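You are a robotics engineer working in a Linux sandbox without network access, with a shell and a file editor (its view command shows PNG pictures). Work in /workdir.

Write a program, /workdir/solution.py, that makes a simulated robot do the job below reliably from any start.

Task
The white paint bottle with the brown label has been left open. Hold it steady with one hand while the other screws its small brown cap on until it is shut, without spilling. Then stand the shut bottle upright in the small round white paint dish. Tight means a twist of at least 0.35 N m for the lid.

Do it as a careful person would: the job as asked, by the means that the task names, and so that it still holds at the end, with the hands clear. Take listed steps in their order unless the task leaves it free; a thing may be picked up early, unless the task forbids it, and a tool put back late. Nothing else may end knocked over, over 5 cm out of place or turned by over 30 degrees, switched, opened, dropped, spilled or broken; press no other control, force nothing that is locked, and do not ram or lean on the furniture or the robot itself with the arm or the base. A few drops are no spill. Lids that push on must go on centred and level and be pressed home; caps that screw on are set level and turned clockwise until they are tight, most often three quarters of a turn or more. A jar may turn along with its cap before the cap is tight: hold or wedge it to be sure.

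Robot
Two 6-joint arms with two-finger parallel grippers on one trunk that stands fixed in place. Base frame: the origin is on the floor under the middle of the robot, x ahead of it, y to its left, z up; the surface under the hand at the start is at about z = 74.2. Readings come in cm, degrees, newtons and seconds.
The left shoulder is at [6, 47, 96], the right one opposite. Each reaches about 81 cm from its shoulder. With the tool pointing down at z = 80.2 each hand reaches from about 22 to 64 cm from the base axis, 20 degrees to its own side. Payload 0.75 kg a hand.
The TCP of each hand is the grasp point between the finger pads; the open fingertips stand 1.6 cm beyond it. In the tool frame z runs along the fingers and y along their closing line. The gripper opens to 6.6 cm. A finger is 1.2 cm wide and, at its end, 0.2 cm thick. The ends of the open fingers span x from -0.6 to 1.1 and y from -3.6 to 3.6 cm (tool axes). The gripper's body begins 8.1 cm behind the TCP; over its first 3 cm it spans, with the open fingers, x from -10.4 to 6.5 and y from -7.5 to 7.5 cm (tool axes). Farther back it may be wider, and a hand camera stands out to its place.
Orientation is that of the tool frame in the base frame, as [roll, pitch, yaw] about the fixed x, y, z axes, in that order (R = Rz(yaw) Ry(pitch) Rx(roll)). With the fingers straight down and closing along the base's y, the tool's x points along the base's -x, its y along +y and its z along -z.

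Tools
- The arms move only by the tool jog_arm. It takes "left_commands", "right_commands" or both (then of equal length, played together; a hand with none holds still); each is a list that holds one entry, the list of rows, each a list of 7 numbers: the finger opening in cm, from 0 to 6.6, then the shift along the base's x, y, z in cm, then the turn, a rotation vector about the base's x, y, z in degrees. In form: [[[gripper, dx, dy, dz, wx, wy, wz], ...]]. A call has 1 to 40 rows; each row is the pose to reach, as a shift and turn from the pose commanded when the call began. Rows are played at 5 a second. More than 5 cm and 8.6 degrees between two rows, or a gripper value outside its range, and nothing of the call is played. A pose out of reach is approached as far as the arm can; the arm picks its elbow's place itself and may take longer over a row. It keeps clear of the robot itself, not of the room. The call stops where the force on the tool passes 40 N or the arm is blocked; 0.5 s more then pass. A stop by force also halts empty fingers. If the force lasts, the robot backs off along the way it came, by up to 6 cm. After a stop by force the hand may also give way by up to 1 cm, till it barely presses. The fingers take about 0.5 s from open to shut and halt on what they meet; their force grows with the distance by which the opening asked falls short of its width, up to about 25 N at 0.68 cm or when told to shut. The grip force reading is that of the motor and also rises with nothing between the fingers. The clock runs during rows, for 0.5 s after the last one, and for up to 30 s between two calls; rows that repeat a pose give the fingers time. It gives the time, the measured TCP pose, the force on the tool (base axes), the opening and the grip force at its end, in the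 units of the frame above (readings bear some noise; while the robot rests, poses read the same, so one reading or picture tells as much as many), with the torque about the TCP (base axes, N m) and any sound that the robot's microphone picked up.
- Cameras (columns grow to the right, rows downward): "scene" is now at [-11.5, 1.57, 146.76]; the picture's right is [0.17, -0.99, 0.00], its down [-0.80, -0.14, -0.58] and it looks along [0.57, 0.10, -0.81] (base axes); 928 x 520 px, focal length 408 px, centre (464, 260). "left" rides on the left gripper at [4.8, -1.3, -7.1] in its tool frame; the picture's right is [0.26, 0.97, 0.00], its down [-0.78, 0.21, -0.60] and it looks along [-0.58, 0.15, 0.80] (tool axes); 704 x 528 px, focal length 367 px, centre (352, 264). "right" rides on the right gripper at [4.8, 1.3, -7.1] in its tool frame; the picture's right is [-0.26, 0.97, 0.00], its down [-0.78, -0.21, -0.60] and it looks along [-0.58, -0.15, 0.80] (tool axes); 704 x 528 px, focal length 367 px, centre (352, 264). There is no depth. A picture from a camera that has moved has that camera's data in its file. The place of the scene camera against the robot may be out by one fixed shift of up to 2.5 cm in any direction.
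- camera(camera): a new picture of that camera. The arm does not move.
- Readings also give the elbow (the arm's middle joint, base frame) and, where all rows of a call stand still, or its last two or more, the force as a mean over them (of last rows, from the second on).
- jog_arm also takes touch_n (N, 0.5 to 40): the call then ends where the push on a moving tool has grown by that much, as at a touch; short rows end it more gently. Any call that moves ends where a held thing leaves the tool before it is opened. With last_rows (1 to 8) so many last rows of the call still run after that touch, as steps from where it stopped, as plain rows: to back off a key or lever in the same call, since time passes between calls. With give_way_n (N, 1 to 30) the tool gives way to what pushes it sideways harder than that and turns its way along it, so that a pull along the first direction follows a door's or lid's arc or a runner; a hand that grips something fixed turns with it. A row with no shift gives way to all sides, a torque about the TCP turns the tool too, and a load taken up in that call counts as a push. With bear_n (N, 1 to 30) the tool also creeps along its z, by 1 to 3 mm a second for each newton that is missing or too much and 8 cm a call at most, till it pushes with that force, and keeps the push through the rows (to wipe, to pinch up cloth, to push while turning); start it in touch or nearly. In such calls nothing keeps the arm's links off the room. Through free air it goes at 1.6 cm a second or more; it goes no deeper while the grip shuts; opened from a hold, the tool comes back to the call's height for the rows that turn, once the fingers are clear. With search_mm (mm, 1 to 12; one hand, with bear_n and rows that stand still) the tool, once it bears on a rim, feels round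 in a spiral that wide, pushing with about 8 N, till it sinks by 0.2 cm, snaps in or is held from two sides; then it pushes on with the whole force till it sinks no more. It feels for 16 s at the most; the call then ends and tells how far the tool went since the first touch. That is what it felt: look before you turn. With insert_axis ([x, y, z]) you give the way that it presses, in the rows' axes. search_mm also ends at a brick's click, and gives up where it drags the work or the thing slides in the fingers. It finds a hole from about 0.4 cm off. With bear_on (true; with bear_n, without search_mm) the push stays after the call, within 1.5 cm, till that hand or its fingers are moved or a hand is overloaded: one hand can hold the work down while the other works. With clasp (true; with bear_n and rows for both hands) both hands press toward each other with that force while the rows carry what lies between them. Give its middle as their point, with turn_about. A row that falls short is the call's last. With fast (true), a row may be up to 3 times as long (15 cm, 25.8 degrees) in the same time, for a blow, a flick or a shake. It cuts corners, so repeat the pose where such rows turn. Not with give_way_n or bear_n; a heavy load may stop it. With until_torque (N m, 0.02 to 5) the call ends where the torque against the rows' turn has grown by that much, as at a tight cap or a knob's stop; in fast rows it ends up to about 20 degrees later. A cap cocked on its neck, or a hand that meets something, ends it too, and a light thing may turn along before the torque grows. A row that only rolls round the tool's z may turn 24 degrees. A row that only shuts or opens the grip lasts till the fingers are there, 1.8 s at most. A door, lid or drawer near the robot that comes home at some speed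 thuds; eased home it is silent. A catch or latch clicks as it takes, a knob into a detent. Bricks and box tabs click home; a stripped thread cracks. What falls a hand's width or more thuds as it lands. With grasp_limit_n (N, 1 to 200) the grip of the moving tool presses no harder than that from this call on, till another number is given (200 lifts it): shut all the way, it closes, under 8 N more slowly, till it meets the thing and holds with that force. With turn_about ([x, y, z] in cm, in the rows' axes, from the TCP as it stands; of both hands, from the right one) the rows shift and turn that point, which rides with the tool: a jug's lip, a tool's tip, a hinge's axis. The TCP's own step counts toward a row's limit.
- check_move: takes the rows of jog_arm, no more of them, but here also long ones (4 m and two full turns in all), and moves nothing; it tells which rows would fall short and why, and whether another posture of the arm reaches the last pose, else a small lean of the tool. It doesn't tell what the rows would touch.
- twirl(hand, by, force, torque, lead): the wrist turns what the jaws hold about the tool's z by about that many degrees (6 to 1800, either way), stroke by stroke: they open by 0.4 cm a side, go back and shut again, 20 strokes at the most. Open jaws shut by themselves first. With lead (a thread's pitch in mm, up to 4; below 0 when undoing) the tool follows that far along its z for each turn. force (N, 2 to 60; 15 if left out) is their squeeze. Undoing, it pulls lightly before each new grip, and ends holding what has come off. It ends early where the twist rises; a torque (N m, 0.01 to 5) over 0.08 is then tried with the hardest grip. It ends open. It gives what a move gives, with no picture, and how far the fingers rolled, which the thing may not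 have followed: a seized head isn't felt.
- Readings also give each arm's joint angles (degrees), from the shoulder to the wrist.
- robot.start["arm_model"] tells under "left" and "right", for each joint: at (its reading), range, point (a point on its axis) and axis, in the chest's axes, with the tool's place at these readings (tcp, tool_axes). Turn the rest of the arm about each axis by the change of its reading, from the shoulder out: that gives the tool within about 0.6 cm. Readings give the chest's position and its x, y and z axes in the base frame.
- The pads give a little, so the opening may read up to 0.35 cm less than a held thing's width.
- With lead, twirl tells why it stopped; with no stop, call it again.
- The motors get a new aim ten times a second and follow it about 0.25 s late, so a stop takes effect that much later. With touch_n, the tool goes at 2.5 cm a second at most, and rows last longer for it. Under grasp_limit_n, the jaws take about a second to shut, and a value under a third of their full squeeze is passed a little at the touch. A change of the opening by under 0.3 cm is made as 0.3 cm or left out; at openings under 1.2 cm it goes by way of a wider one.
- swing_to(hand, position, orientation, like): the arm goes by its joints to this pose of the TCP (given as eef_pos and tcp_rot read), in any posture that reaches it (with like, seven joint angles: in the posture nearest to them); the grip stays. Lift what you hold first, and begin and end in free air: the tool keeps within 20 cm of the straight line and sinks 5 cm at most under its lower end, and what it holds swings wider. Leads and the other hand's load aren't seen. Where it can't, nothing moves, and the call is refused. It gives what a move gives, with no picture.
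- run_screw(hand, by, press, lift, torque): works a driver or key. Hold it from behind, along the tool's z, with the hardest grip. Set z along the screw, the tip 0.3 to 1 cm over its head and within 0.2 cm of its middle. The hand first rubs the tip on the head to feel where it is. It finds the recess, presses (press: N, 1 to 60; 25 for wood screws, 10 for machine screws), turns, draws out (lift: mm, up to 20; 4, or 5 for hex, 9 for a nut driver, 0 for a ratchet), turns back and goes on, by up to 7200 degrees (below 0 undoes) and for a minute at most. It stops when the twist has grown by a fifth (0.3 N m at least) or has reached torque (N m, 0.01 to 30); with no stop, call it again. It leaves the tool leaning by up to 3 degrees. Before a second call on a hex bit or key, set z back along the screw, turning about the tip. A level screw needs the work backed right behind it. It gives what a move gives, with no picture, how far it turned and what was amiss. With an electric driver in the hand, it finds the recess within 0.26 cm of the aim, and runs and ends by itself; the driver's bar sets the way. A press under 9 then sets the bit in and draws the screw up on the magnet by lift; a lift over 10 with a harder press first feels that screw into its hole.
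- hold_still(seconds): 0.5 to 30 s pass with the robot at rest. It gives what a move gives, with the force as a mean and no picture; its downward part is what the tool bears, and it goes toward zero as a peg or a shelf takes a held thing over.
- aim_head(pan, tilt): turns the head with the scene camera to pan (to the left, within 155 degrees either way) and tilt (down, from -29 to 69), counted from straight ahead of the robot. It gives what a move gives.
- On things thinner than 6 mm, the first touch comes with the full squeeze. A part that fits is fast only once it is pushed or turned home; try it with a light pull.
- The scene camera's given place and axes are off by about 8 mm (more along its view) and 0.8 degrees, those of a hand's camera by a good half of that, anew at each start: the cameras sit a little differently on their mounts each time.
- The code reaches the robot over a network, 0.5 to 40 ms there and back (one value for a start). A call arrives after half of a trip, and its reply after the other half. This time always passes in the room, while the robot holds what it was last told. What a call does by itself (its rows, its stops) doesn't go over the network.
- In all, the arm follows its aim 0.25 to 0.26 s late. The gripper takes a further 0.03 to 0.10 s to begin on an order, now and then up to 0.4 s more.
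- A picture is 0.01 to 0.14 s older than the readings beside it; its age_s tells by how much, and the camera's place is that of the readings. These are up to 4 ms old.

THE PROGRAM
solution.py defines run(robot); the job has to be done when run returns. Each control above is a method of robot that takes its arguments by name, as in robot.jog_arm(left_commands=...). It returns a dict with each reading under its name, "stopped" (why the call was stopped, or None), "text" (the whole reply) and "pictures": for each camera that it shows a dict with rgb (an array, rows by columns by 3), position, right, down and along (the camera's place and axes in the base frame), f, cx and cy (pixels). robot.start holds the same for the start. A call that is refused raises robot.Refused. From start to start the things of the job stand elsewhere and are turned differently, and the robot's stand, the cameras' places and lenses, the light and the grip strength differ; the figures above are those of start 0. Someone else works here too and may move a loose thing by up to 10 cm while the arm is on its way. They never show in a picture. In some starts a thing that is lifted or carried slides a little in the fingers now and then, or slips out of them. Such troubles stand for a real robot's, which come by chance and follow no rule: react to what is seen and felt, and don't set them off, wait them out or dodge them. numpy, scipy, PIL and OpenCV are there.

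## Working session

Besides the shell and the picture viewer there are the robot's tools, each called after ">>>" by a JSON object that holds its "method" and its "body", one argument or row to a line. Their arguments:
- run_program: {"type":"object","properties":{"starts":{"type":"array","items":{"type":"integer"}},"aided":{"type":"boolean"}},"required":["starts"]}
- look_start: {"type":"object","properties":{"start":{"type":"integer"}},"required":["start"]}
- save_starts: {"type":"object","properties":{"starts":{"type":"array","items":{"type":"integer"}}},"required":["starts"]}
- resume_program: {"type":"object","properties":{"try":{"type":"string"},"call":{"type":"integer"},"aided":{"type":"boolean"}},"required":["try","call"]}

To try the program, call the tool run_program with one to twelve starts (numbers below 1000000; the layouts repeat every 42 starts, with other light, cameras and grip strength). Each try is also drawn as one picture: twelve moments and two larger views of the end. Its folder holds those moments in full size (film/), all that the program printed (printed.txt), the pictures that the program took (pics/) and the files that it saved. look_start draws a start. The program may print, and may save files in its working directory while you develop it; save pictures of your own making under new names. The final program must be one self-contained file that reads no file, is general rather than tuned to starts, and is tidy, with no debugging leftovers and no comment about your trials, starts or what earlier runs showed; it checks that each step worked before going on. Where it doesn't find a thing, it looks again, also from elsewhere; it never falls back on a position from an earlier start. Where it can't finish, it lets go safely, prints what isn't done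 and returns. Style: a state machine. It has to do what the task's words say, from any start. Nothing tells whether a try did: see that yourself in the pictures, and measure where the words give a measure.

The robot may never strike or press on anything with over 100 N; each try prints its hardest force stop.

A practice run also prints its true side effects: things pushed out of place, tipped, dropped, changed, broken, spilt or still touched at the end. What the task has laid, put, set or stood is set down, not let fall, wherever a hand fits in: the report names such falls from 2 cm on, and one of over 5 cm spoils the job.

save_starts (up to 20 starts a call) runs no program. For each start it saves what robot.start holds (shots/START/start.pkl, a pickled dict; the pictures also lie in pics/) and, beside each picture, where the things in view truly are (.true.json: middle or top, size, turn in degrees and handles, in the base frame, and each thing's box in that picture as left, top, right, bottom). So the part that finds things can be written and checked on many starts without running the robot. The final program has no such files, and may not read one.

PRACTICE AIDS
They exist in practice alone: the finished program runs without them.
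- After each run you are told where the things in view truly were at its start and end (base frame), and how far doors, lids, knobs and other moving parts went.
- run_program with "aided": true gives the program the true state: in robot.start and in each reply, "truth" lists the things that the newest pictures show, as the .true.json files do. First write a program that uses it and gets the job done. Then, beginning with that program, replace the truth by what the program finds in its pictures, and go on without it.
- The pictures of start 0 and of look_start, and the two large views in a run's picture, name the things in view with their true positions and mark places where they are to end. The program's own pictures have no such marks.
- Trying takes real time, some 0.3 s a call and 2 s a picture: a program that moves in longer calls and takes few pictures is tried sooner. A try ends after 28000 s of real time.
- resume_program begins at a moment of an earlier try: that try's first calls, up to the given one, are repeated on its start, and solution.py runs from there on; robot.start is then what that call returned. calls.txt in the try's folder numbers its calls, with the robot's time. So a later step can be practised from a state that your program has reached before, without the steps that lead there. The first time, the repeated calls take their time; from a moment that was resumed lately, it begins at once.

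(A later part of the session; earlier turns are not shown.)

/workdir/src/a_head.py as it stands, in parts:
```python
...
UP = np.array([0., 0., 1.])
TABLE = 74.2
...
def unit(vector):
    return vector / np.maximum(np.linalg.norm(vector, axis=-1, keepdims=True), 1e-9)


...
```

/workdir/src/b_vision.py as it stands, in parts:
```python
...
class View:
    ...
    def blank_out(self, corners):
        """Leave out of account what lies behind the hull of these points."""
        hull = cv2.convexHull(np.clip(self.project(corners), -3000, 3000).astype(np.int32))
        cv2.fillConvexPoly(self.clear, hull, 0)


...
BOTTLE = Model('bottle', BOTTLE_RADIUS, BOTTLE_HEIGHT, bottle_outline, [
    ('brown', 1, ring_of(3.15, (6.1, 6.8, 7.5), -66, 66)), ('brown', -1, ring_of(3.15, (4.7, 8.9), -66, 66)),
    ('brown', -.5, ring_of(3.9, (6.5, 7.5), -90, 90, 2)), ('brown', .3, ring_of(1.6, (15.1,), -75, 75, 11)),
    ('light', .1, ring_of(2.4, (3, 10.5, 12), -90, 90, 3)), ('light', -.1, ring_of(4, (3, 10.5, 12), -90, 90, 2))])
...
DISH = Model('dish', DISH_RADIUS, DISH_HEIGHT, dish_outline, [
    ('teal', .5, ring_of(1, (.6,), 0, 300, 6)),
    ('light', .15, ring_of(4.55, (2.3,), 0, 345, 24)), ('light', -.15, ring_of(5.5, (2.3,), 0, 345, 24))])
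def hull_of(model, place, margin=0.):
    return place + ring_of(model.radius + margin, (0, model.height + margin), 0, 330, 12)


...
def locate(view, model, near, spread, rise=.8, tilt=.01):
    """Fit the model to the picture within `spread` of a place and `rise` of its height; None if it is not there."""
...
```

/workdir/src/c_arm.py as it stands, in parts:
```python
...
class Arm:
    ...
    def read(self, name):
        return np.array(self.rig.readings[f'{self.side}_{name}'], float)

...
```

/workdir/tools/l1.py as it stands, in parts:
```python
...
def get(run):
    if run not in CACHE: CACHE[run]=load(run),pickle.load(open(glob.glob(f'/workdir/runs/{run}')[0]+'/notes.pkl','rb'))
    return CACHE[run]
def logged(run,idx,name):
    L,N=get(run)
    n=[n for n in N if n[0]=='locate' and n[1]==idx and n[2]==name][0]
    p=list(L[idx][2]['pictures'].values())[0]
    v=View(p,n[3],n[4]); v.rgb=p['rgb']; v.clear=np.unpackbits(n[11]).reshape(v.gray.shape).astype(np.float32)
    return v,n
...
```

```bash
cd /workdir && cat src/c_arm.py src/d_rig.py
```

```text
# ---------------------------------------------------------------- arms

class Arm:
    """One arm. Poses are a tool point, the direction of 'up' in the tool frame and the wrist's roll."""

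    JOINTS = [0, 1, 3, 4, 5, 6]

    def __init__(self, rig, side):
        self.rig, self.side = rig, side
        model, chest = rig.readings['arm_model'][side], np.array(rig.readings['chest position'])
        self.model_joints = np.array(model['at'])[self.JOINTS]
        self.pivots = np.array(model['point'])[self.JOINTS] + chest
        self.hinges = unit(np.array(model['axis'], float)[self.JOINTS])
        self.model_tcp = np.array(model['tcp']) + chest
        self.model_axes = squared_up(model['tool_axes'])
        self.shoulder = self.pivots[1]
        self.roll_axis = np.round(self.hinges[5] @ self.model_axes)
        self.skew = np.eye(3)
        self.home = np.array([28, .65 * self.shoulder[1], SAFE_HEIGHT + 6])
        self.opening = OPEN
        self.aim = None
        # Each joint comes to rest between these two offsets from its command (sag and friction).
        self.rising = np.array([-.17, .25, 0, -.15, -.1, -.25])
        self.falling = np.array([.13, 2.2, .8, .15, .35, .2])
        self.camera = HandCamera(self)

    def read(self, name):
        return np.array(self.rig.readings[f'{self.side}_{name}'], float)

    def forward(self, joints):
        """The TCP and the tool's axes as the motors tell them."""
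        rotation, shift = np.eye(3), np.zeros(3)
        for hinge, pivot, angle in zip(self.hinges, self.pivots, joints - self.model_joints):
            step = turn(hinge * angle)
            shift = shift + rotation @ (pivot - step @ pivot)
            rotation = rotation @ step
        return rotation @ self.model_tcp + shift, rotation @ self.model_axes

    def pose(self, joints=None):
        """The TCP and the tool's true axes."""
        joints = self.joints() if joints is None else joints
        tcp, axes = self.forward(joints)
        roll = turn(self.roll_axis * joints[5])
        return tcp, axes @ roll.T @ self.skew @ roll

    def set_true_axes(self, true_axes):
        joints = self.joints()
        roll = turn(self.roll_axis * joints[5])
        self.skew = roll @ self.forward(joints)[1].T @ true_axes @ roll.T

    def joints(self):
        """The joint readings, refined by the finer reading of the tool's pose."""
        rough = self.read('joint angles')[self.JOINTS]
        tcp, axes = self.read('eef_pos'), axes_of(self.read('tcp_rot'))

        def misfit(joints):
            point, frame = self.forward(joints)
            return np.r_[5 * (point - tcp), .7 * turn_of(frame @ axes.T), joints - rough]
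        return newton(misfit, rough, steps=1)

    def point(self, offset=(0, 0, 0)):
        tcp, axes = self.pose()
        return tcp + axes @ offset

    def solve(self, target, up, roll, offset, seed):
        """Joints for a pose; the heading is left free, so that the forearm hardly has to roll."""
        def misfit(joints):
            tcp, axes = self.pose(joints)
            return np.r_[tcp + axes @ offset - target, 30 * (axes.T @ UP - up), .015 * joints[3], .005 * (joints[5] - roll)]
        joints = newton(misfit, seed, steps=12)
        if np.linalg.norm(misfit(joints)[:3]) > .1 or joints[2] < 20:
            raise Setback(f'the {self.side} arm does not reach {np.round(target)}')
        return joints

    def swing(self, target, pitch):
        """Go to a pose by the robot's own planning, which also makes the commanded pose known."""
        self.aim = self.solve(target, pitched(pitch), 0, np.zeros(3), self.joints())
        tcp, axes = self.forward(self.aim)
        self.rig.call('swing_to', hand=self.side, position=tcp.tolist(),
                      orientation=Rotation.from_matrix(axes).as_euler('xyz', degrees=True).tolist())

    def play(self, commands):
        for first in range(0, len(commands), 40):
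            batch = commands[first:first + 40]
            tcp, axes = self.forward(self.aim)
            rows = [[self.opening, *(point - tcp).tolist(), *turn_of(frame @ axes.T).tolist()]
                    for point, frame in map(self.forward, batch)]
            stopped = self.rig.call('jog_arm', **{f'{self.side}_commands': [rows]})['stopped']
            self.aim = self.joints() if stopped else batch[-1]
            if stopped:
                raise Setback(f'the {self.side} arm was stopped: {stopped}')
            if np.linalg.norm(self.read('eef_pos') - self.forward(self.aim)[0]) > 6:
                self.aim = self.joints() - (self.rising + self.falling) / 2
                raise Setback(f'the {self.side} arm fell short of its aim')

    def follow(self, path, learn=True):
        """Run through joint positions, leading each joint by its sag and friction."""
        start = last = self.joints()
        way, middle, commands = np.zeros(6), (self.rising + self.falling) / 2, []
        for joints in path:
            moving = np.abs(joints - last) > .02
            way, last = np.where(moving, np.sign(joints - last), way), np.where(moving, joints, last)
            commands.append(joints - np.select([way > 0, way < 0], [self.rising, self.falling], middle))
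        self.play(commands + commands[-1:] * 2 + [path[-1] - middle])
        if learn:
            error = np.clip(self.joints() - path[-1], -1.5, 1.5) * [.3, .6, .5, .25, .25, .25]
            self.rising = self.rising + error * np.select([way > 0, way < 0], [1, .4], .4)
            self.falling = np.maximum(self.falling + error * np.select([way > 0, way < 0], [.4, 1], .4), self.rising + .15)

    def glide(self, target, up, roll, offset, step, learn):
        joints = self.joints()
        tcp, axes = self.pose(joints)
        start, start_up, start_roll = tcp + axes @ offset, axes.T @ UP, joints[5]
        rows = max(np.linalg.norm(target - start) / step, angle_between(up, start_up) / 3, abs(roll - start_roll) / 6)
        path = []
        for share in (1 - np.cos(np.linspace(0, np.pi, int(1.5 * rows) + 2)[1:])) / 2:
            joints = self.solve(start + share * (target - start), unit(start_up + share * (up - start_up)),
                                start_roll + share * (roll - start_roll), offset, joints)
            path.append(joints)
        self.follow(path, learn)

    def nudge(self, target, offset, free=(0, 1, 4), learn=True):
        """Make a short move by these joints alone, while friction holds the others."""
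        start, picks = self.joints(), np.eye(6)[list(free)]

        def misfit(change):
            tcp, axes = self.pose(start + change @ picks)
            return tcp + axes @ offset - target
        change = newton(misfit, np.zeros(len(free)), steps=3) @ picks
        self.follow(np.linspace(start, start + change, int(np.abs(change).max() / .3) + 2)[1:], learn)

    def move(self, target, up=None, roll=0., offset=(0, 0, 0), step=2., within=None, learn=True):
        """Bring a point of the tool to the target in a straight line; with `within`, correct until it is that near."""
        offset = np.asarray(offset, float)
        up = self.pose()[1].T @ UP if up is None else up
        for attempt in range(9 if within else 1):
            error, lean = self.point(offset) - target, angle_between(self.pose()[1].T @ UP, up)
            if attempt > 0 and np.linalg.norm(error * [1, 1, .3]) < within:
                return
            if within and np.linalg.norm(error * [1, 1, .3]) < .3 and lean < 1.2 and abs(self.joints()[5] - roll) < 5:
                self.nudge(target, offset)
            else:
                self.glide(target, up, roll, offset, step, learn)

    def travel(self, target, pitch):
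        """Go to a pose by way of a height at which the hand passes over everything on the table."""
        here = self.point()
        if here[2] < SAFE_HEIGHT - 2:
            self.move(at_height(here, SAFE_HEIGHT))
        self.move(at_height(target, max(target[2], SAFE_HEIGHT)), pitched(pitch), step=3)
        if target[2] < SAFE_HEIGHT:
            self.move(target, pitched(pitch))

    def park(self):
        if np.linalg.norm(self.point() - self.home) > 3:
            self.travel(self.home, 75)

    def stand_off(self, point, distance, pitch):
        """Where the TCP is when the fingers point at something from this distance."""
        ahead = unit((point - self.shoulder) * [1, 1, 0])
        return point - distance * (np.cos(np.radians(pitch)) * ahead - np.sin(np.radians(pitch)) * UP)

    def reaches(self, point, pitch, stretch=58.5):
        return np.linalg.norm(self.stand_off(point, WRIST_TO_TCP, pitch) - self.shoulder, axis=-1) < stretch

    def steepest_pitch(self, points, steepest, flattest):
        """The steepest pitch of the fingers in this range at which the TCP gets to all the points."""
        for stretch in (58.5, 59.8):
            for pitch in range(steepest, flattest - 1, -1):
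                if self.reaches(np.array(points), pitch, stretch).all():
                    return pitch
        raise Setback(f'the {self.side} arm does not reach {np.round(points[0])}')

    def roll_by(self, angle):
        """Turn the wrist alone, clockwise as seen from the arm."""
        steps = np.linspace(0, angle, int(abs(angle) / 7) + 2)[1:, None]
        self.play(list(self.aim + steps * [0, 0, 0, 0, 0, self.roll_axis[2]]))

    def grip(self, opening):
        """Open or shut the fingers; gives the gap that they come to."""
        self.opening = float(opening)
        self.play([self.aim] * 5)
        return float(self.read('finger_gap'))


def newton(misfit, start, steps):
    """Least squares for a small, nearly linear problem."""
    values = np.array(start, float)
    for _ in range(steps):
        error = misfit(values)
        slopes = np.column_stack([(misfit(values + nudge) - error) / 1e-3 for nudge in 1e-3 * np.eye(len(values))])
        change = np.linalg.lstsq(slopes, -error, rcond=None)[0]
        values += change / max(1, np.abs(change).max() / 15)
        if np.abs(change).max() < 2e-3:
            break
    return values


def camera_axes(picture):
    return squared_up([picture['right'], picture['down'], picture['along']])


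class HandCamera:
    """Finds its own place on the hand from the fingers, and the hand's true lean from the room's edges."""

    def __init__(self, arm):
        self.arm = arm
        picture, axes = arm.rig.readings['pictures'][arm.side], axes_of(arm.read('tcp_rot'))
        self.given = axes.T @ (picture['position'] - arm.read('eef_pos')), axes.T @ camera_axes(picture)
        self.offset, self.axes = self.given
        self.open_finger_pictures = [picture['rgb']]
        self.merit, self.levelled = .62, False

    def calibrate(self, picture):
        """Fit the fingers' edges in this picture and in the mean of all so far, where the backgrounds blur away."""
        self.open_finger_pictures.append(picture['rgb'])
        outline, shifts = finger_outline(OPEN), grid(*[np.arange(-1.6, 1.61, .1)] * 3)
        for rgb in (picture['rgb'], np.mean(self.open_finger_pictures, axis=0).astype(np.uint8)):
            view = View({**picture, 'rgb': rgb}, *self.given)
            normals = project_outline(view, outline, np.zeros(3), np.eye(3))[1]
            pixels, light = view.project(shifts[:, None] + outline.points), cv2.GaussianBlur(view.light, (0, 0), 2)
            contrast = np.clip(sample(light, pixels + 3 * normals) - sample(light, pixels - 3 * normals), -.2, .7)
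            for shift in best_apart(shifts, contrast.mean(axis=1), 4, .45):
                fit = fit_outline(view, lambda eye: outline, shift, np.eye(3), 1, .25, (6, 3, 2))
                merit = fit.share - .05 * fit.place @ fit.place
                if merit > self.merit:
                    self.offset, self.axes = fit.axes.T @ (self.given[0] - fit.place), fit.axes.T @ self.given[1]
                    self.merit = merit

    def look(self, level=False):
        """A new view; with `level`, one that is wide enough to measure the hand's lean in."""
        arm = self.arm
        picture = arm.rig.call('camera', camera=arm.side)['pictures'][arm.side]
        gap = arm.read('finger_gap')
        if gap > OPEN - .1 and self.merit < .93 and len(self.open_finger_pictures) < 7:
            self.calibrate(picture)
        tcp, axes = arm.pose()
        view = View(picture, tcp + axes @ self.offset, axes @ self.axes)
        for side in (-1, 1):
            view.blank_out(tcp + finger_hull(gap, side) @ axes.T)
        if level:
            reach, slack = (2, 1.) if self.levelled else (7, 4.)
            guesses = grid(*[np.arange(-reach, reach + 1.)] * 3)
            axes = turn(room_turn(view, arm.rig.room, guesses, slack)) @ axes
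            arm.set_true_axes(axes)
            view.origin, view.axes, self.levelled = tcp + axes @ self.offset, axes @ self.axes, True
        return view


class Rig:
    """The robot with its latest readings, its arms and its head camera."""

    def __init__(self, robot):
        self.robot, self.readings = robot, dict(robot.start)
        self.left, self.right = Arm(self, 'left'), Arm(self, 'right')
        self.room = None
        self.scene_shift = np.zeros(3)

    def call(self, name, **arguments):
        try:
            reply = getattr(self.robot, name)(**arguments)
        except self.robot.Refused as refusal:
            raise Setback(f'{name} was refused: {refusal}') from refusal
        self.readings.update(reply)
        return reply

    def scene_view(self):
        picture = self.call('camera', camera='scene')['pictures']['scene']
        view = View(picture, picture['position'] + self.scene_shift, camera_axes(picture))
        if self.room is None:
            correction = room_turn(view, np.eye(3), grid([0], [0], np.arange(-45., 45)), np.array([1, 1, 100]))
            self.room = turn([0, 0, -turn_of(turn(correction))[2]])
        view.axes = turn(room_turn(view, self.room, [np.zeros(3)], 1.)) @ view.axes
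        return view


class FreeTable:
    """The rectangle of plain table top round the things, square to the room."""

    def __init__(self, view, room, things):
        self.room = room
        marks = np.arange(-100, 100, .5)
        pixels = view.project(grid(marks, marks, [TABLE]) @ room.T)
        for model, place in things:
            view.blank_out(hull_of(model, place, 1))
        light = np.ma.array(sample(view.light, pixels), mask=sample(view.clear, pixels) < .5).reshape(len(marks), -1)
        places = np.array([place for _, place in things]) @ room
        self.low, self.high = places.min(axis=0)[:2] - 3, places.max(axis=0)[:2] + 3
        among = [(marks >= low) & (marks <= high) for low, high in zip(self.low, self.high)]
        top = np.ma.median(light[among[1]][:, among[0]])
        for axis, profile in enumerate((np.ma.median(light[among[1]], axis=0), np.ma.median(light[:, among[0]], axis=1))):
            other = marks[np.abs(profile.filled(top) / top - 1) > .13]
            self.low[axis] = other[other < places[:, axis].min()].max(initial=self.low[axis] - 25)
            self.high[axis] = other[other > places[:, axis].max()].min(initial=self.high[axis] + 25)

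    def room_at(self, points):
        """How far inside the rectangle the points lie."""
        local = (points @ self.room)[..., :2]
        return np.minimum(local - self.low, self.high - local).min(axis=-1)
```

```bash
cd /workdir && cat src/e_job.py
```

```text
# ---------------------------------------------------------------- the job

HOLD_PITCH, HOLD_HEIGHT = 6, 9.8      # the left hand's grip round the bottle
CAP_PITCH = 58                        # the left hand's grip on the cap
SEATED = 15.8                         # height of the cap's lower edge when it sits on the neck, loose
TIGHT = .35                           # N m; the wrist's reading adds its own friction to this
MAX_SETBACKS = 2


class Job:
    """The state machine: each state does one step, checks it and names the next."""

    def __init__(self, robot):
        self.rig = Rig(robot)
        self.left, self.right = self.rig.left, self.rig.right
        self.bottle = self.neck = self.cap = self.dish = self.table = None
        self.held = None              # the cap's place and axes in the left tool frame
        self.cap_is_on = self.cap_is_tight = self.stands_in_dish = False
        self.put_back = {}            # for each full hand, the pose at which it took its load

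    def run(self):
        state, setbacks = self.survey, 0
        while state is not None:
            try:
                state = state()
            except Setback as setback:
                print(f'{state.__name__}: {setback}')
                setbacks += 1
                self.let_go()
                state = self.survey if setbacks < MAX_SETBACKS else None
        if not self.cap_is_tight:
            print('Not done: the cap is not screwed tight.')
        if not self.stands_in_dish:
            print('Not done: the bottle does not stand in the dish.')

    # States

    def survey(self):
        """Get the arms out of the way, find the three things and map the free table."""
        for arm in (self.right, self.left):
            arm.swing(arm.home, 75)
        self.rig.call('aim_head', pan=0, tilt=52)
        view = self.rig.scene_view()
        self.dish = self.find(DISH, view)
        exact = self.look_at(self.left, DISH, self.dish).place
        self.left.park()
        view = self.rig.scene_view()
        seen = locate(view, DISH, self.dish, 3, 0)
        if seen is not None and level_distance(on_table(view, seen.place), exact) < 7:
            shift = (exact - on_table(view, seen.place)) * [1, 1, 0]
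            self.rig.scene_shift, view.origin = self.rig.scene_shift + shift, view.origin + shift
        self.dish, self.bottle = at_height(exact, TABLE), self.find(BOTTLE, view)
        self.cap_is_on = locate(view, CAP, self.bottle + SEATED * UP, 2, 0) is not None
        things = [(DISH, self.dish), (BOTTLE, self.bottle)]
        if not self.cap_is_on:
            view.blank_out(hull_of(BOTTLE, self.bottle))
            self.cap = self.find(CAP, view)
            things.append((CAP, self.cap))
        self.table = FreeTable(view, self.rig.room, things)
        return self.stand_in_dish if self.cap_is_tight else self.bring_bottle

    def bring_bottle(self):
        """Move the bottle to a spot where both hands can work on it."""
        spot = self.work_spot()
        if level_distance(spot, self.bottle) > 1:
            if self.left.reaches(self.bottle + HOLD_HEIGHT * UP, HOLD_PITCH, 57):
                arm, planned = self.left, self.bottle
                self.take_bottle()
            else:
                arm, planned = self.right, self.bottle
                self.take_from_above(NECK, self.bottle, BOTTLE_HEIGHT, spot)
            if level_distance(planned, self.bottle) > 3:
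                spot = self.work_spot()
            self.carry(arm, spot - self.bottle, self.lift_for(spot))
            self.set_down(arm, 0)
            self.bottle = spot
            if arm is self.right:
                arm.park()
        return self.hold_bottle if self.cap_is_on else self.fetch_cap

    def fetch_cap(self):
        left = self.left
        self.cap = self.look_at(left, CAP, self.cap).place
        above_neck = self.bottle + (BOTTLE_HEIGHT + 5) * UP
        pitch = left.steepest_pitch([self.cap + 1.6 * UP, above_neck], CAP_PITCH, 44)
        for distance, spread in ((9, 12), (2.5, 3)):
            if self.blocks_cap(self.bottle):
                raise Setback('the bottle stands too near the cap')
            left.move(left.stand_off(self.cap + .6 * UP, distance + 1.5, pitch), pitched(pitch), within=.4)
            self.cap = self.see(left, CAP, self.cap, spread, level=distance > 5).place
        left.move(self.cap + .45 * UP, pitched(pitch), offset=FINGER_CORNER, step=.6, within=.12)
        self.take(left, 2 * CAP_RADIUS)
        return self.set_cap

    def set_cap(self):
        """Line the cap up with the neck in two views at right angles, and lower it on."""
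        left, right = self.left, self.right
        tcp, axes = left.pose()
        self.held = Fit(axes.T @ (self.cap - tcp), axes.T, 0, 0)
        left.move(at_height(self.cap, TABLE + BOTTLE_HEIGHT + 4), offset=self.held.place, step=1.5)
        self.follow_cap(left.camera.look())
        right.travel(right.stand_off(self.bottle + (BOTTLE_HEIGHT + 3) * UP, 15, 0), 55)
        self.bottle = self.see(right, BOTTLE, self.bottle, 12, level=True).place
        left.move(left.stand_off(at_height(self.bottle, TABLE + BOTTLE_HEIGHT + 2.5), 1.5, 0), offset=self.held.place, step=1.5, within=.3)
        self.neck = self.see(left, NECK, at_height(self.bottle, TABLE), 3, level=True).place
        for _ in range(8):
            self.line_up()
            if self.lower_cap(.45) > .25 and self.lower_cap(1.05) > .6:
                break
            left.nudge(at_height(left.point(self.held.place), self.neck[2] + BOTTLE_HEIGHT + .7), self.held.place, [1])
        else:
            raise Setback('the cap does not go on the neck')
        self.release(left)
        self.cap_is_on = self.sits_on_neck(right)
        if not self.cap_is_on:
            raise Setback('the cap did not stay on the neck')
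        right.park()
        return self.hold_bottle

    def line_up(self):
        """Bring the cap level and centred just over the mouth."""
        left = self.left
        for _ in range(8):
            error = self.cap_against_neck()
            tcp, axes = left.pose()
            cap = tcp + axes @ self.held.place
            gap = max(error[2] / 2.5, .4)
            drift = gap * (cap[2] - left.shoulder[2]) / level_distance(cap, left.shoulder) * unit((cap - left.shoulder) * [1, 1, 0])
            shift = gap * UP - error - drift
            if np.linalg.norm(shift * [1, 1, .25]) < .06 and angle_between(axes @ self.held.axes[:, 2], UP) < 2:
                return
            left.move(cap + shift, self.held.axes[:, 2], offset=self.held.place, step=.5, within=.045)

    def lower_cap(self, depth):
        """Lower the cap by the shoulder alone, which keeps it best in line; gives how far it has gone over the neck."""
        left, mouth = self.left, self.neck[2] + BOTTLE_HEIGHT
        for _ in range(2):
            cap = left.point(self.held.place)
            if mouth - cap[2] < .6 * depth:
                left.nudge(at_height(cap, mouth - depth), self.held.place, [1], learn=False)
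        return -self.cap_against_neck()[2]

    def hold_bottle(self):
        self.take_bottle()
        if not self.right.reaches(self.bottle + (BOTTLE_HEIGHT + 3) * UP, 90, 59.8):
            raise Setback('the bottle is out of the right hand\'s reach')
        return self.screw_cap

    def screw_cap(self):
        """Turn the cap clockwise, stroke by stroke, until the wrist feels it tight."""
        right = self.right
        self.take_from_above(MOUNTED_CAP, self.bottle + SEATED * UP, CAP_HEIGHT)
        del self.put_back[right]
        for _ in range(6):
            self.cap_is_tight = self.stroke()
            right.grip(4.4)
            right.roll_by(-right.joints()[5])
            if self.cap_is_tight:
                right.grip(OPEN)
                right.move(right.point() + 4 * UP)
                self.release(self.left)
                return self.stand_in_dish
            self.shut_on(right, 2 * CAP_RADIUS)
        raise Setback('the cap does not come tight')

    def stroke(self):
        """One stroke of the wrist, in small steps once the cap resists; gives whether it has come tight."""
        twists, turned = [0.], 0
        while turned < (140 if twists[-1] < .2 else 190):
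            step = 20 if twists[-1] < .2 else 6
            self.right.roll_by(step)
            turned += step
            twists.append(abs(self.right.read('torque')[2]))
            NOTE('twist', turned, twists[-1], self.left.read('torque'))
            if twists[-1] > TIGHT + .27 or min(twists[-5:]) > TIGHT + .12:
                return True
        return False

    def stand_in_dish(self):
        """The right hand carries the bottle by its cap while the left hand's camera watches."""
        left, right = self.left, self.right
        watch = self.look_at(left, DISH, self.dish, 34)
        self.dish = watch.place
        self.take_from_above(MOUNTED_CAP, self.bottle + SEATED * UP, CAP_HEIGHT, self.dish)
        lift = DISH_HEIGHT + .9
        self.carry(right, (self.dish - self.bottle) * [1, 1, 0], lift)
        for _ in range(4):
            view = left.camera.look()
            bottle, dish = locate(view, BOTTLE, self.dish + lift * UP, 2.5), locate(view, DISH, self.dish, 12)
            if bottle is None or dish is None:
                raise Setback('the bottle is not seen over the dish')
            self.dish, error = dish.place, (dish.place - bottle.place) * [1, 1, 0]
            if np.linalg.norm(error) < .25:
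                break
            right.move(right.point() + error, self.put_back[right][1], step=.7, within=.15)
        self.set_down(right, DISH_FLOOR)
        right.park()
        return self.check

    def check(self):
        view = self.left.camera.look()
        bottle, dish = locate(view, BOTTLE, self.dish + DISH_FLOOR * UP, 3, tilt=3), locate(view, DISH, self.dish, 3)
        self.stands_in_dish = (bottle is not None and dish is not None and level_distance(bottle.place, dish.place) < 1.3
                               and angle_between(bottle.axes[:, 2], UP) < 5)
        if not self.stands_in_dish:
            raise Setback('the bottle does not stand upright in the dish')
        self.left.park()
        return None

    # Looking

    def see(self, arm, model, near, spread, level=False):
        fit = locate(arm.camera.look(level), model, near, spread)
        if fit is None:
            raise Setback(f'the {arm.side} camera does not see the {model.name} where it was')
        return fit

    def look_at(self, arm, model, near, distance=30):
        """Find a thing with a hand's camera from above all things, wherever it may have been moved meanwhile."""
        arm.travel(arm.stand_off(arm.stand_off(at_height(near, TABLE), model.radius + 3, 0), distance, 60), 60)
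        return self.see(arm, model, near, 15, level=True)

    def find(self, model, scene):
        """The place of a thing on the table, from the head camera or else from the hands' cameras."""
        fit = locate(scene, model, np.array([48, 0, TABLE]), 36, 0)
        if fit is not None:
            return on_table(scene, fit.place)
        for arm, x, y in ((self.left, 55, 10), (self.left, 42, -5), (self.left, 32, -17), (self.right, 50, 0)):
            try:
                return at_height(self.look_at(arm, model, np.array([x, y, TABLE]), 36).place, TABLE)
            except Setback:
                continue
            finally:
                arm.park()
        raise Setback(f'the {model.name} is not found')

    def follow_cap(self, view):
        """Find the cap in the left fingers, where it may have slid or turned."""
        tcp, axes = self.left.pose()
        place, frame = tcp + axes @ self.held.place, turn(turn_of(axes @ self.held.axes) * [1, 1, 0])
        cap = fit_outline(view, cap_outline, place, frame, .3, (5, 5, .01), (8, 4, 3, 2))
        if cap.share < .5:
            cap = locate(view, CAP, place, 1, tilt=10)
        if cap is None or self.left.read('finger_gap') < 2:
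            raise Setback('the cap is no longer in the fingers')
        self.held = Fit(axes.T @ (cap.place - tcp), axes.T @ cap.axes, cap.share, cap.count)
        return cap

    def cap_against_neck(self):
        """The offset of the held cap from the bottle's mouth."""
        front, side = self.left.camera.look(), self.right.camera.look()
        cap = self.follow_cap(front)
        front.blank_out(hull_of(CAP, cap.place))
        if cap.place[2] > self.neck[2] + BOTTLE_HEIGHT + .1:
            neck = locate(front, NECK, self.neck, 1.5)
            if neck is None:
                raise Setback('the bottle\'s neck is not seen under the cap')
            self.neck = neck.place
        bottle = locate(side, BOTTLE, self.bottle, 2)
        offset, count = cap.place - self.neck, 0
        if bottle is not None:
            sideways = unit(np.cross(UP, bottle.place - side.origin))
            slack = .02 + .3 * np.abs(sideways + UP)
            beside = fit_outline(side, cap_outline, bottle.place + offset, cap.axes, slack, .01, (4, 3, 2))
            count = beside.count
            if beside.count >= 20:
                across = np.array([unit(np.cross(UP, self.neck - front.origin)), sideways, UP])
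                offset = np.linalg.solve(across, [across[0] @ offset, sideways @ (beside.place - bottle.place), offset[2]])
        NOTE('offset', cap.place - self.neck, offset, 'tilt', turn_of(cap.axes)[:2], cap.count, count)
        return offset - BOTTLE_HEIGHT * UP

    def sits_on_neck(self, arm):
        view = arm.camera.look()
        bottle = locate(view, BOTTLE, self.bottle, 2.5)
        cap = bottle and locate(view, CAP, bottle.place + SEATED * UP, 1)
        return cap is not None and cap.place[2] - bottle.place[2] < SEATED + .5

    # Planning

    def blocks_cap(self, places):
        """Whether a bottle at these places is in the way of the left hand as it takes the cap."""
        ahead = unit((self.cap - self.left.shoulder) * [1, 1, 0])
        return (np.abs((places - self.cap) @ np.cross(UP, ahead)) < 12) & ((places - self.cap) @ ahead < 9.5)

    def lift_for(self, spots):
        """How high the bottle has to be carried on the straight way to each spot."""
        way = np.linspace(self.bottle, spots, 20)
        lift = np.full(way.shape[1:-1], 1.)
        for model, place in [(DISH, self.dish)] + ([] if self.cap_is_on else [(CAP, self.cap)]):
            margin = min(BOTTLE_RADIUS + model.radius + 1.5, level_distance(self.bottle, place) - .1)
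            lift = np.maximum(lift, (level_distance(way, place).min(axis=0) < margin) * (model.height + 1))
        return lift

    def work_spot(self):
        """The nearest free spot where the left hand can cap and hold the bottle and the right one stands over it."""
        spots = grid(np.arange(PLATFORM_FRONT, 70, .5), np.arange(-35, 25, .5), [TABLE])
        spots = np.vstack([at_height(self.bottle, TABLE), spots[level_distance(spots, self.bottle) > 2.5]])
        from_left, from_right = (level_distance(spots, arm.shoulder) for arm in (self.left, self.right))
        ahead = unit((spots - self.left.shoulder) * [1, 1, 0])
        from_platform = spots[:, 0] - 11 * ahead[:, 0] - 7.5 * np.abs(ahead[:, 1]) - PLATFORM_FRONT
        margins = np.array([55.5 - from_right, from_right - 36, 71.5 - from_left, from_left - 50, from_platform - .5,
                            level_distance(spots, self.dish) - BOTTLE_RADIUS - DISH_RADIUS - 1,
                            self.table.room_at(spots) - BOTTLE_RADIUS])
        margins[-2:, 0] = np.maximum(margins[-2:, 0], 1.5)
        allowed = (margins > 0).all(axis=0)
        if not self.cap_is_on:
            allowed &= ~self.blocks_cap(spots)
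        if not allowed.any():
            raise Setback('there is no free spot that both hands reach')
        cost = (np.clip(2.5 - margins, 0, None) ** 2).sum(axis=0) + 2 * self.lift_for(spots) + .05 * level_distance(spots, self.bottle)
        cost[0] -= 6
        return spots[np.where(allowed, cost, np.inf).argmin()]

    # Handling

    def shut_on(self, arm, width):
        if abs(arm.grip(0) - width + .25) > .45:
            raise Setback(f'the {arm.side} fingers missed their hold')

    def take(self, arm, width):
        tcp, axes = arm.pose()
        self.put_back[arm] = tcp, axes.T @ UP
        self.shut_on(arm, width)

    def take_bottle(self):
        """The left hand closes round the bottle's body."""
        left = self.left
        self.bottle = self.look_at(left, BOTTLE, self.bottle).place
        for back, height, pitch, spread in ((12, 15.5, 25, 12), (4.5, HOLD_HEIGHT + 1.5, HOLD_PITCH, 2.5)):
            left.move(left.stand_off(self.bottle + height * UP, back, 0), pitched(pitch), within=.3)
            self.bottle = self.see(left, BOTTLE, self.bottle, spread, level=True).place
        left.move(self.bottle + HOLD_HEIGHT * UP, pitched(HOLD_PITCH), offset=(0, 0, -.7), step=.7)
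        self.take(left, 2 * BOTTLE_RADIUS - .3)
        self.bottle = at_height(self.bottle, TABLE)

    def take_from_above(self, model, place, top, goal=None):
        """The right hand closes on the cap or the neck; with a goal, leaning as far as it must to reach that too."""
        right = self.right
        height = place[2] + top
        pitch = 90 if goal is None else right.steepest_pitch([at_height(goal, height + 4), at_height(place, height + 4)], 90, 55)
        if level_distance(right.point(), place) > 3:
            hover_pitch = right.steepest_pitch([at_height(place, SAFE_HEIGHT)], pitch, 50)
            right.travel(right.stand_off(at_height(place, SAFE_HEIGHT), 2, 0), hover_pitch)
            place = self.see(right, model, place, 3, level=True).place
        for clearance in (1., -1.15):
            right.move(place + (top + clearance) * UP, pitched(pitch), offset=FINGER_END, step=.7, within=.15 if clearance > 0 else .05)
            place = self.see(right, model, place, 2, level=clearance > 0).place
        if level_distance(right.point(FINGER_END), place) > .08:
            right.move(place + (top + clearance) * UP, pitched(pitch), offset=FINGER_END, step=.7, within=.05)
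        self.take(right, 2 * (NECK_RADIUS if model is NECK else CAP_RADIUS))
        self.bottle = at_height(place, TABLE)

    def carry(self, arm, shift, lift):
        start, up = self.put_back[arm]
        arm.move(start + lift * UP, up, step=.5, within=.15)
        arm.move(start + shift + lift * UP, up, step=1., within=.25)

    def set_down(self, arm, rise):
        """Lower the load till it stands, `rise` higher than where it was taken, and let it go."""
        start, up = self.put_back[arm]
        arm.move(at_height(arm.point(), start[2] + rise - .35), up, step=.4, learn=False)
        self.release(arm)

    def release(self, arm):
        arm.grip(OPEN)
        self.put_back.pop(arm, None)
        tcp, axes = arm.pose()
        arm.move(tcp - 5 * axes[:, 2] + 1.5 * UP, step=1.)

    def let_go(self):
        """Put whatever is held back where it was taken, and draw both hands away."""
        for arm in (self.right, self.left):
            try:
                if arm in self.put_back and arm.read('finger_gap') > 1:
                    start, up = self.put_back[arm]
                    if level_distance(arm.point(), start) > 1.5:
                        over = BOTTLE_HEIGHT + 4 if start[2] < TABLE + 4 else DISH_HEIGHT + 1
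                        arm.move(at_height(arm.point(), start[2] + over), up, step=.7)
                        arm.move(start + over * UP, up, step=1., within=.3)
                    self.set_down(arm, 0)
                elif arm.aim is not None and (arm.opening < OPEN or arm.point()[2] < SAFE_HEIGHT - 3):
                    self.release(arm)
                if arm.aim is not None:
                    arm.park()
            except Setback as setback:
                print(f'letting go: {setback}')
        self.put_back.clear()


def on_table(view, place):
    """Where the line of sight to a place meets the table."""
    sight = place - view.origin
    return view.origin + sight * (TABLE - view.origin[2]) / sight[2]


def run(robot):
    Job(robot).run()
```

```bash
cd /workdir && cat dev/log.py tools/dev.sh tools/final.sh tools/s1.py tools/n1.py tools/l1.py; ls tools; ls
```

```text
# ---- development wrapper
import pickle, warnings
warnings.filterwarnings('ignore')
np.set_printoptions(precision=2, suppress=True, linewidth=200)
class Logged:
    def __init__(s, robot):
        s.r = robot; s.start = robot.start; s.Refused = robot.Refused; s.log = []; s.truth = {}; s.notes = []
        s.note('start', {}, robot.start)
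    def note(s, name, kw, rep):
        for t in rep.get('truth', []) or []:
            if isinstance(t, dict): s.truth[t['name']] = t
        e = {k: v for k, v in rep.items() if k != 'pictures'}
        e['pictures'] = {c: dict(p) for c, p in (rep.get('pictures') or {}).items()}
        s.log.append((name, kw, e))
    def __getattr__(s, name):
        def f(**kw):
            rep = getattr(s.r, name)(**kw); s.note(name, kw, rep); return rep
        return f
    def save(s):
        for _, _, e in s.log:
            for p in e['pictures'].values():
                if not isinstance(p['rgb'], bytes): p['rgb'] = cv2.imencode('.jpg', p['rgb'][..., ::-1], [cv2.IMWRITE_JPEG_QUALITY, 98, cv2.IMWRITE_JPEG_SAMPLING_FACTOR, cv2.IMWRITE_JPEG_SAMPLING_FACTOR_444])[1].tobytes()
        pickle.dump(s.log, open('log.pkl', 'wb')); pickle.dump(s.notes, open('notes.pkl', 'wb'))
LOG = None
def NOTE(*a): LOG.notes.append(('note', len(LOG.log) - 1, a))
_follow = Arm.follow
def _logged_follow(self, path, learn=True):
    q0 = self.joints(); lo, hi = self.rising.copy(), self.falling.copy()
    _follow(self, path, learn)
    LOG.notes.append(('follow', len(LOG.log) - 1, self.side, q0, np.array(path), self.joints(), lo, hi, learn, self.forward(self.joints())[0] - self.forward(path[-1])[0]))
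Arm.follow = _logged_follow
_locate = locate
def _T():
    return {k: np.array(LOG.truth[n]['centre']) - [0, 0, h] for k, n, h in (('bottle', 'sepia wash bottle', 8.4), ('neck', 'sepia wash bottle', 8.4), ('cap', 'lid', .8), ('dish', 'paint dish', 1.15)) if n in LOG.truth}
_vinit = View.__init__
def _view_init(self, picture, origin, axes):
    _vinit(self, picture, origin, axes); self.index = len(LOG.log) - 1
View.__init__ = _view_init
def locate(view, model, near, spread, *a, **k):
    fit = _locate(view, model, near, spread, *a, **k)
    LOG.notes.append(('locate', view.index, model.name, view.origin.copy(), view.axes.copy(), np.array(near), spread, a, k, None if fit is None else tuple(fit), _T().get(model.name), np.packbits(view.clear > .5)))
    return fit
_look = HandCamera.look
def _logged_look(self, level=False):
    v = _look(self, level)
    LOG.notes.append(('look', v.index, self.arm.side, level, turn_of(self.arm.skew), self.offset - self.given[0], turn_of(self.axes @ self.given[1].T), self.arm.joints(), self.arm.pose(), self.merit))
    return v
HandCamera.look = _logged_look

def _wrap(name):
    f = getattr(Job, name)
    def g(self, *a, **k):
        LOG.notes.append(('state', len(LOG.log) - 1, name, self.rig.readings['clock']))
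        r = f(self, *a, **k)
        if name == 'work_spot': LOG.notes.append(('spot', len(LOG.log) - 1, r, self.bottle, self.lift_for(r)))
        return r
    g.__name__ = name; setattr(Job, name, g)
for _n in ('survey', 'bring_bottle', 'fetch_cap', 'set_cap', 'hold_bottle', 'screw_cap', 'stand_in_dish', 'check', 'let_go', 'work_spot'): _wrap(_n)
_run = run
def run(robot):
    global LOG
    LOG = Logged(robot)
    try:
        _run(LOG)
    finally:
        LOG.save()
#!/bin/bash
cd /workdir; cat src/[a-z]_*.py dev/log.py "$@" > solution.py; python3 -m py_compile solution.py
#!/bin/bash
cd /workdir; cat src/[a-z]_*.py > solution.py; python3 -m py_compile solution.py
# compact summary of runs
import pickle,glob,sys,numpy as np
np.set_printoptions(precision=2,suppress=True,linewidth=250)
for run in [r for a in sys.argv[1:] for r in sorted(glob.glob(f'/workdir/runs/{a}*'))]:
    N=pickle.load(open(run+'/notes.pkl','rb'))
    print('#',run.split('/')[-1],' '.join(f'{n[2][:7]}@{n[1]}' for n in N if n[0]=='state' and n[2]!='work_spot'))
    off=[n[2] for n in N if n[0]=='note' and n[2][0]=='offset']
    print('  seat',' '.join('%.0f/%.1f/%.0f'%(100*np.hypot(*o[2][:2]),o[2][2]-16.8,np.hypot(*o[4])) for o in off))
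    print('  twist',' '.join('%d:%.2f'%(n[2][1],n[2][2]) for n in N if n[0]=='note' and n[2][0]=='twist' and (n[2][2]>.15 or n[2][1]==140)))
    print('  weak',' '.join(f'{n[2]}@{n[1]}:'+('NONE' if n[9] is None else '%.2f/%d'%n[9][2:]) for n in N if n[0]=='locate' and (n[9] is None and n[5][2]!=90 or n[9] is not None and n[9][2]<.55)))
    print('  merit',{n[2]:round(float(n[9]),2) for n in N if n[0]=='look'},'spots',[(n[2][:2].round(1).tolist(),float(n[4])) for n in N if n[0]=='spot'])
from vt import *
np.set_printoptions(precision=2,suppress=True,linewidth=200)
run=glob.glob(f'/workdir/runs/{sys.argv[1]}*')[0]
N=pickle.load(open(run+'/notes.pkl','rb'))
lo=int(sys.argv[2]) if len(sys.argv)>2 else 0; hi=int(sys.argv[3]) if len(sys.argv)>3 else 9999
KINDS=sys.argv[4].split(',') if len(sys.argv)>4 else ['spot','look','locate','follow']
for n in N:
    if not lo<=n[1]<=hi: continue
    if n[0]=='state': print('==',n[1:])
    elif n[0]=='note': print(n[1],'NOTE',*[np.round(x,2) if not isinstance(x,str) else x for x in n[2]])
    elif n[0] not in KINDS: continue
    elif n[0]=='spot': print('spot',n[1:])
    elif n[0]=='look': print(n[1],'look',n[2],'level' if n[3] else '','skew',n[4],'mount',n[5],n[6],np.round(n[9:],2))
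    elif n[0]=='locate':
        f=n[9]
        if f is None: print(n[1],'  locate',n[2],'NONE near',n[5],n[6],'truth',n[10])
        else: print(n[1],'  locate',n[2],f[0],'tilt',turn_of(f[1])[:2],'share %.2f n %d'%(f[2],f[3]),'err',None if n[10] is None else f[0]-n[10])
    elif n[0]=='follow':
        print(n[1],'follow',n[2],len(n[4]),'dq',n[4][-1]-n[3],'err',n[5]-n[4][-1],'dp',n[9])
# redo logged locates: l1.py run:index:model ...
from vt import *
np.set_printoptions(precision=2,suppress=True,linewidth=200)
CACHE={}
def get(run):
    if run not in CACHE: CACHE[run]=load(run),pickle.load(open(glob.glob(f'/workdir/runs/{run}')[0]+'/notes.pkl','rb'))
    return CACHE[run]
def logged(run,idx,name):
    L,N=get(run)
    n=[n for n in N if n[0]=='locate' and n[1]==idx and n[2]==name][0]
    p=list(L[idx][2]['pictures'].values())[0]
    v=View(p,n[3],n[4]); v.rgb=p['rgb']; v.clear=np.unpackbits(n[11]).reshape(v.gray.shape).astype(np.float32)
    return v,n
MODELS={m.name:m for m in globals().values() if isinstance(m,Model)}
if __name__=='__main__':
    ims=[]
    for a in sys.argv[1:]:
        run,idx,name,*alt=a.split(':'); v,n=logged(run,int(idx),name); m=MODELS[alt[0] if alt else name]
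        fit=locate(v,m,n[5],n[6],*n[7],**n[8])
        print(a,None if fit is None else (fit.place,fit.share,fit.count),'near',n[5],'cands',likely_places(v,m,n[5],n[6],.8))
        if fit is None: fit=fit_outline(v,m.outline,n[5],np.eye(3),1,.01); print('   direct',fit.place,fit.share,fit.count)
        im=canvas(v,1); im[v.clear<.5]=im[v.clear<.5]*.6+[0,0,60]; draw(im,v,m.outline,fit,1); ims.append(im)
    mont(ims,3 if len(ims)!=4 else 2,'/workdir/view/a.png',.9,labels=sys.argv[1:])
b1.py
c1.py
c2.py
dev.sh
f1.py
f2.py
f3.py
final.sh
l1.py
mk.sh
mont.py
n1.py
n2.py
plot.py
s1.py
summ.py
t1.py
t2.py
t3.py
t4.py
t5.py
top.py
ut.py
v1.py
v2.py
vt.py
w1.py
w2.py
w3.py
__pycache__
dev
pics
runs
shots
solution.py
src
start0
tools
view
```

```bash
cd /workdir/tools && cat vt.py && ls ../runs | tail -12 && cat > d1.py <<'EOF'
# bottle against dish estimates
from l1 import *
def slide(view, place, h, z):
    s = place + h*UP - view.origin
    return view.origin + s*(z+h-view.origin[2])/s[2] - h*UP
for run in sorted(glob.glob('/workdir/runs/0[12]*')):
    run=run.split('/')[-1]
    if run<'018': continue
    L,N=get(run)
    st=[n for n in N if n[0]=='state' and n[2]=='stand_in_dish']
    if not st: continue
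    i0=st[-1][1]
    loc=[n for n in N if n[0]=='locate' and n[1]>i0]
    z0=None
    for i in range(i0,len(L)):
        if L[i][2].get('right_finger_gap',7)<4 and L[i][0]=='jog_arm': z0=L[i][2]['right_eef_pos'][2]; break
    for n in loc:
        if n[2]!='bottle' or n[9] is None: continue
        d=[m for m in loc if m[1]==n[1] and m[2]=='dish'][0]
        v,_=logged(run,n[1],'bottle')
        held=L[n[1]][2]['right_finger_gap']<4
        lift=L[n[1]][2]['right_eef_pos'][2]-z0 if held else .6
        tr=n[10]-d[10]
        v.blank_out(hull_of(BOTTLE,n[9][0],.3)); d2=locate(v,DISH,d[9][0],3)
        a=n[9][0]-d2.place; b=slide(v,n[9][0],6.8,TABLE+lift)-slide(v,d2.place,2.3,TABLE)
        ahead=unit((d2.place-v.origin)*[1,1,0]); side=np.cross(UP,ahead)
        M=np.array([ahead,side,UP])
        print(run,n[1],'lift %.2f'%lift,'true',M@tr,'fit err',M@(a-tr),'plane err',M@(b-tr),'dish %.2f->%.2f/%d'%(d[9][2],d2.share,d2.count),'cam',(M@(d2.place-v.origin)).round(0))
EOF
python3 d1.py
```

```text
import sys,types,time; sys.path.insert(0,'/workdir/tools')
from ut import load,pics,mont,pickle,glob
import warnings; warnings.filterwarnings('ignore')
exec(''.join(open(f).read() for f in sorted(glob.glob('/workdir/src/[a-z]_*.py'))))
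ROOM=turn([0,0,45])
def rawview(p): 
    v=View(p,np.array(p['position'],float),squared_up([p['right'],p['down'],p['along']])); v.rgb=p['rgb']; return v
def canvas(view,s=2): return cv2.resize((255*(view.rgb[...,::-1]/255.)**.7).astype(np.uint8),None,fx=s,fy=s,interpolation=cv2.INTER_CUBIC)
def residuals(view,outline_for,fit,span=3):
    o=outline_for((view.origin-fit.place)@fit.axes)
    px,a,b=(view.project(fit.place+(o.points+.01*st)@fit.axes.T) for st in (0,o.along,o.outward))
    n=unit(a-px)[:,::-1]*[1,-1]; n*=np.sign(((b-px)*n).sum(1,keepdims=True))
    e,f,vis=find_edges(view,px,n,o.kinds,span); return o,px,n,e,f,vis
def draw(im,view,outline_for,fit,s=2):
    o,px,n,e,f,vis=residuals(view,outline_for,fit)
    for p,q,ok,v in zip(px,e,f,vis):
        good=ok and np.linalg.norm(p-q)<1
        cv2.circle(im,tuple(np.clip(((p+.5)*s-.5)*16,-1e6,1e6).astype(int).tolist()),24,(0,255,0) if good else (0,0,255) if v else (255,0,0),-1,cv2.LINE_AA,4)
    return px
def cropto(im,px,s=2,size=480,pad=25):
    px=px[(px>0).all(1)&(px<[im.shape[1]/s,im.shape[0]/s]).all(1)]
    if not len(px): return cv2.resize(im,(size,size))
    c=(px.min(0)+px.max(0))/2*s; w=int((np.ptp(px,axis=0).max()/2+pad)*s)
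    return cv2.resize(cv2.getRectSubPix(im,(2*w,2*w),tuple(c.tolist())),(size,size),interpolation=cv2.INTER_AREA)
NAMES={'b':'sepia wash bottle','c':'lid','d':'paint dish'}
HALF={'b':8.4,'c':.8,'d':1.15}
def truth_at(L,i):
    t={}
    for n,kw,e in L[:i+1]:
        for x in e.get('truth') or []: t[x['name']]=x
    return {k:np.array(t[n]['centre'])-[0,0,HALF[k]] for k,n in NAMES.items() if n in t},t
018_start1
018_start7
019_start0
019_start10
019_start29
019_start7
020_start0
020_start16
020_start19
020_start29
020_start5
020_start7Traceback (most recent call last):
  File "/workdir/tools/d1.py", line 21, in <module>
    held=L[n[1]][2]['right_finger_gap']<4
         ~~~~~~~~~~^^^^^^^^^^^^^^^^^^^^
KeyError: 'right_finger_gap'
```

```bash
cd /workdir/tools && python3 - <<'EOF'
s=open('d1.py').read()
s=s.replace("held=L[n[1]][2]['right_finger_gap']<4","R=[e for _,_,e in L[:n[1]+1] if 'right_finger_gap' in e][-1]; held=R['right_finger_gap']<4").replace("L[n[1]][2]['right_eef_pos'][2]-z0","R['right_eef_pos'][2]-z0")
open('d1.py','w').write(s)
EOF
python3 d1.py
```

```text
018_start1 120 lift 3.58 true [-0.19  0.31  3.55] fit err [ 0.04 -0.06  0.07] plane err [ 0.28 -0.05  0.03] dish 0.70->0.98/40 cam [ 33.   0. -34.]
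018_start1 122 lift 3.59 true [-0.08 -0.18  3.55] fit err [ 0.08 -0.03  0.05] plane err [ 0.3  -0.04  0.04] dish 0.72->0.98/40 cam [ 33.   0. -34.]
018_start1 127 lift 0.60 true [-0.17 -0.14  0.35] fit err [ 0.11 -0.03  0.01] plane err [-0.05 -0.03  0.25] dish 0.70->0.93/25 cam [ 32.  -0. -34.]
019_start10 136 lift 3.09 true [-0.02  0.14  3.05] fit err [-0.28 -0.01  0.3 ] plane err [ 0.27 -0.    0.04] dish 0.82->1.00/41 cam [ 34.  -0. -34.]
019_start10 140 lift 2.82 true [ 0.22 -0.03  2.85] fit err [-0.4   0.05  0.33] plane err [ 0.3   0.05 -0.03] dish 0.82->1.00/41 cam [ 34.   0. -34.]
019_start10 145 lift 0.60 true [0.11 0.16 0.35] fit err [ 0.02 -0.05  0.14] plane err [ 0.01 -0.04  0.25] dish 0.80->1.00/29 cam [ 34.  -0. -34.]
020_start0 152 lift 3.32 true [-1.38 -0.18  3.25] fit err [ 0.8  -0.04 -0.4 ] plane err [ 0.39 -0.05  0.07] dish 0.60->0.75/30 cam [ 32.  -0. -32.]
020_start0 155 lift 3.44 true [-0.91  0.16  3.45] fit err [ 0.69  0.02 -0.39] plane err [ 0.42  0.03 -0.01] dish 0.60->0.78/32 cam [ 32.  -0. -32.]
020_start0 157 lift 3.58 true [-0.67 -0.05  3.55] fit err [ 0.85  0.02 -0.5 ] plane err [0.36 0.02 0.03] dish 0.70->0.80/33 cam [ 32.  -0. -33.]
020_start0 162 lift 0.60 true [-0.76 -0.01  0.35] fit err [ 0.43 -0.05 -0.08] plane err [ 0.16 -0.05  0.25] dish 0.60->0.89/24 cam [ 32.  -0. -33.]
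020_start16 168 lift 3.10 true [ 0.58 -0.    3.05] fit err [ 0.97 -0.04 -0.54] plane err [ 0.45 -0.04  0.05] dish 0.77->1.00/43 cam [ 33.  -0. -33.]
020_start16 170 lift 3.28 true [-0.89  0.07  3.25] fit err [ 0.51 -0.02 -0.17] plane err [ 0.53 -0.02  0.03] dish 0.82->1.00/41 cam [ 33.   0. -33.]
020_start16 172 lift 3.26 true [-0.5  -0.05  3.15] fit err [ 0.94 -0.02 -0.48] plane err [ 0.4  -0.03  0.11] dish 0.80->1.00/41 cam [ 33.  -0. -33.]
020_start16 174 lift 3.45 true [-1.03  0.04  3.35] fit err [ 0.61 -0.01 -0.15] plane err [ 0.54 -0.01  0.1 ] dish 0.80->1.00/41 cam [ 33.   0. -33.]
020_start16 180 lift 0.60 true [-0.72 -0.03  0.35] fit err [ 1.22 -0.02 -0.2 ] plane err [ 0.84 -0.02  0.25] dish 0.82->1.00/28 cam [ 33.  -0. -33.]
020_start19 176 lift 2.86 true [-1.23  0.73  2.75] fit err [ 0.43 -0.08 -0.17] plane err [ 0.18 -0.08  0.11] dish 0.73->0.97/39 cam [ 27.  -0. -33.]
020_start19 178 lift 2.69 true [-0.63 -0.09  2.55] fit err [ 0.46 -0.01 -0.1 ] plane err [ 0.27 -0.01  0.14] dish 0.80->1.00/41 cam [ 27.  -0. -33.]
020_start19 183 lift 0.60 true [-0.57 -0.02  0.35] fit err [ 0.6  -0.04 -0.02] plane err [ 0.38 -0.04  0.25] dish 0.75->1.00/30 cam [ 27.   0. -33.]
020_start29 143 lift 3.48 true [-0.89 -0.11  3.45] fit err [ 1.28  0.01 -0.85] plane err [0.16 0.01 0.03] dish 0.63->0.85/35 cam [ 33.   0. -34.]
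020_start29 145 lift 3.72 true [-1.2  -0.11  3.65] fit err [ 1.18  0.01 -0.71] plane err [0.18 0.01 0.07] dish 0.63->0.83/34 cam [ 33.   0. -34.]
020_start29 150 lift 0.60 true [-0.89 -0.11  0.35] fit err [ 1.05 -0.04 -0.22] plane err [ 0.53 -0.04  0.25] dish 0.58->0.79/22 cam [ 33.   0. -34.]
020_start7 161 lift 3.78 true [-1.49  0.06  3.75] fit err [ 0.57 -0.09 -0.02] plane err [ 0.37 -0.09  0.03] dish 0.60->0.80/32 cam [ 33.  -0. -34.]
020_start7 163 lift 3.89 true [-0.58 -0.09  3.95] fit err [ 0.81 -0.05 -0.35] plane err [ 0.28 -0.05 -0.06] dish 0.57->0.80/33 cam [ 33.  -0. -34.]
020_start7 165 lift 4.25 true [-0.91  0.15  4.25] fit err [ 0.66 -0.08 -0.13] plane err [ 0.33 -0.08  0.  ] dish 0.58->0.78/32 cam [ 33.   0. -34.]Traceback (most recent call last):
  File "/workdir/tools/d1.py", line 25, in <module>
    a=n[9][0]-d2.place; b=slide(v,n[9][0],6.8,TABLE+lift)-slide(v,d2.place,2.3,TABLE)
              ^^^^^^^^
AttributeError: 'NoneType' object has no attribute 'place'
```

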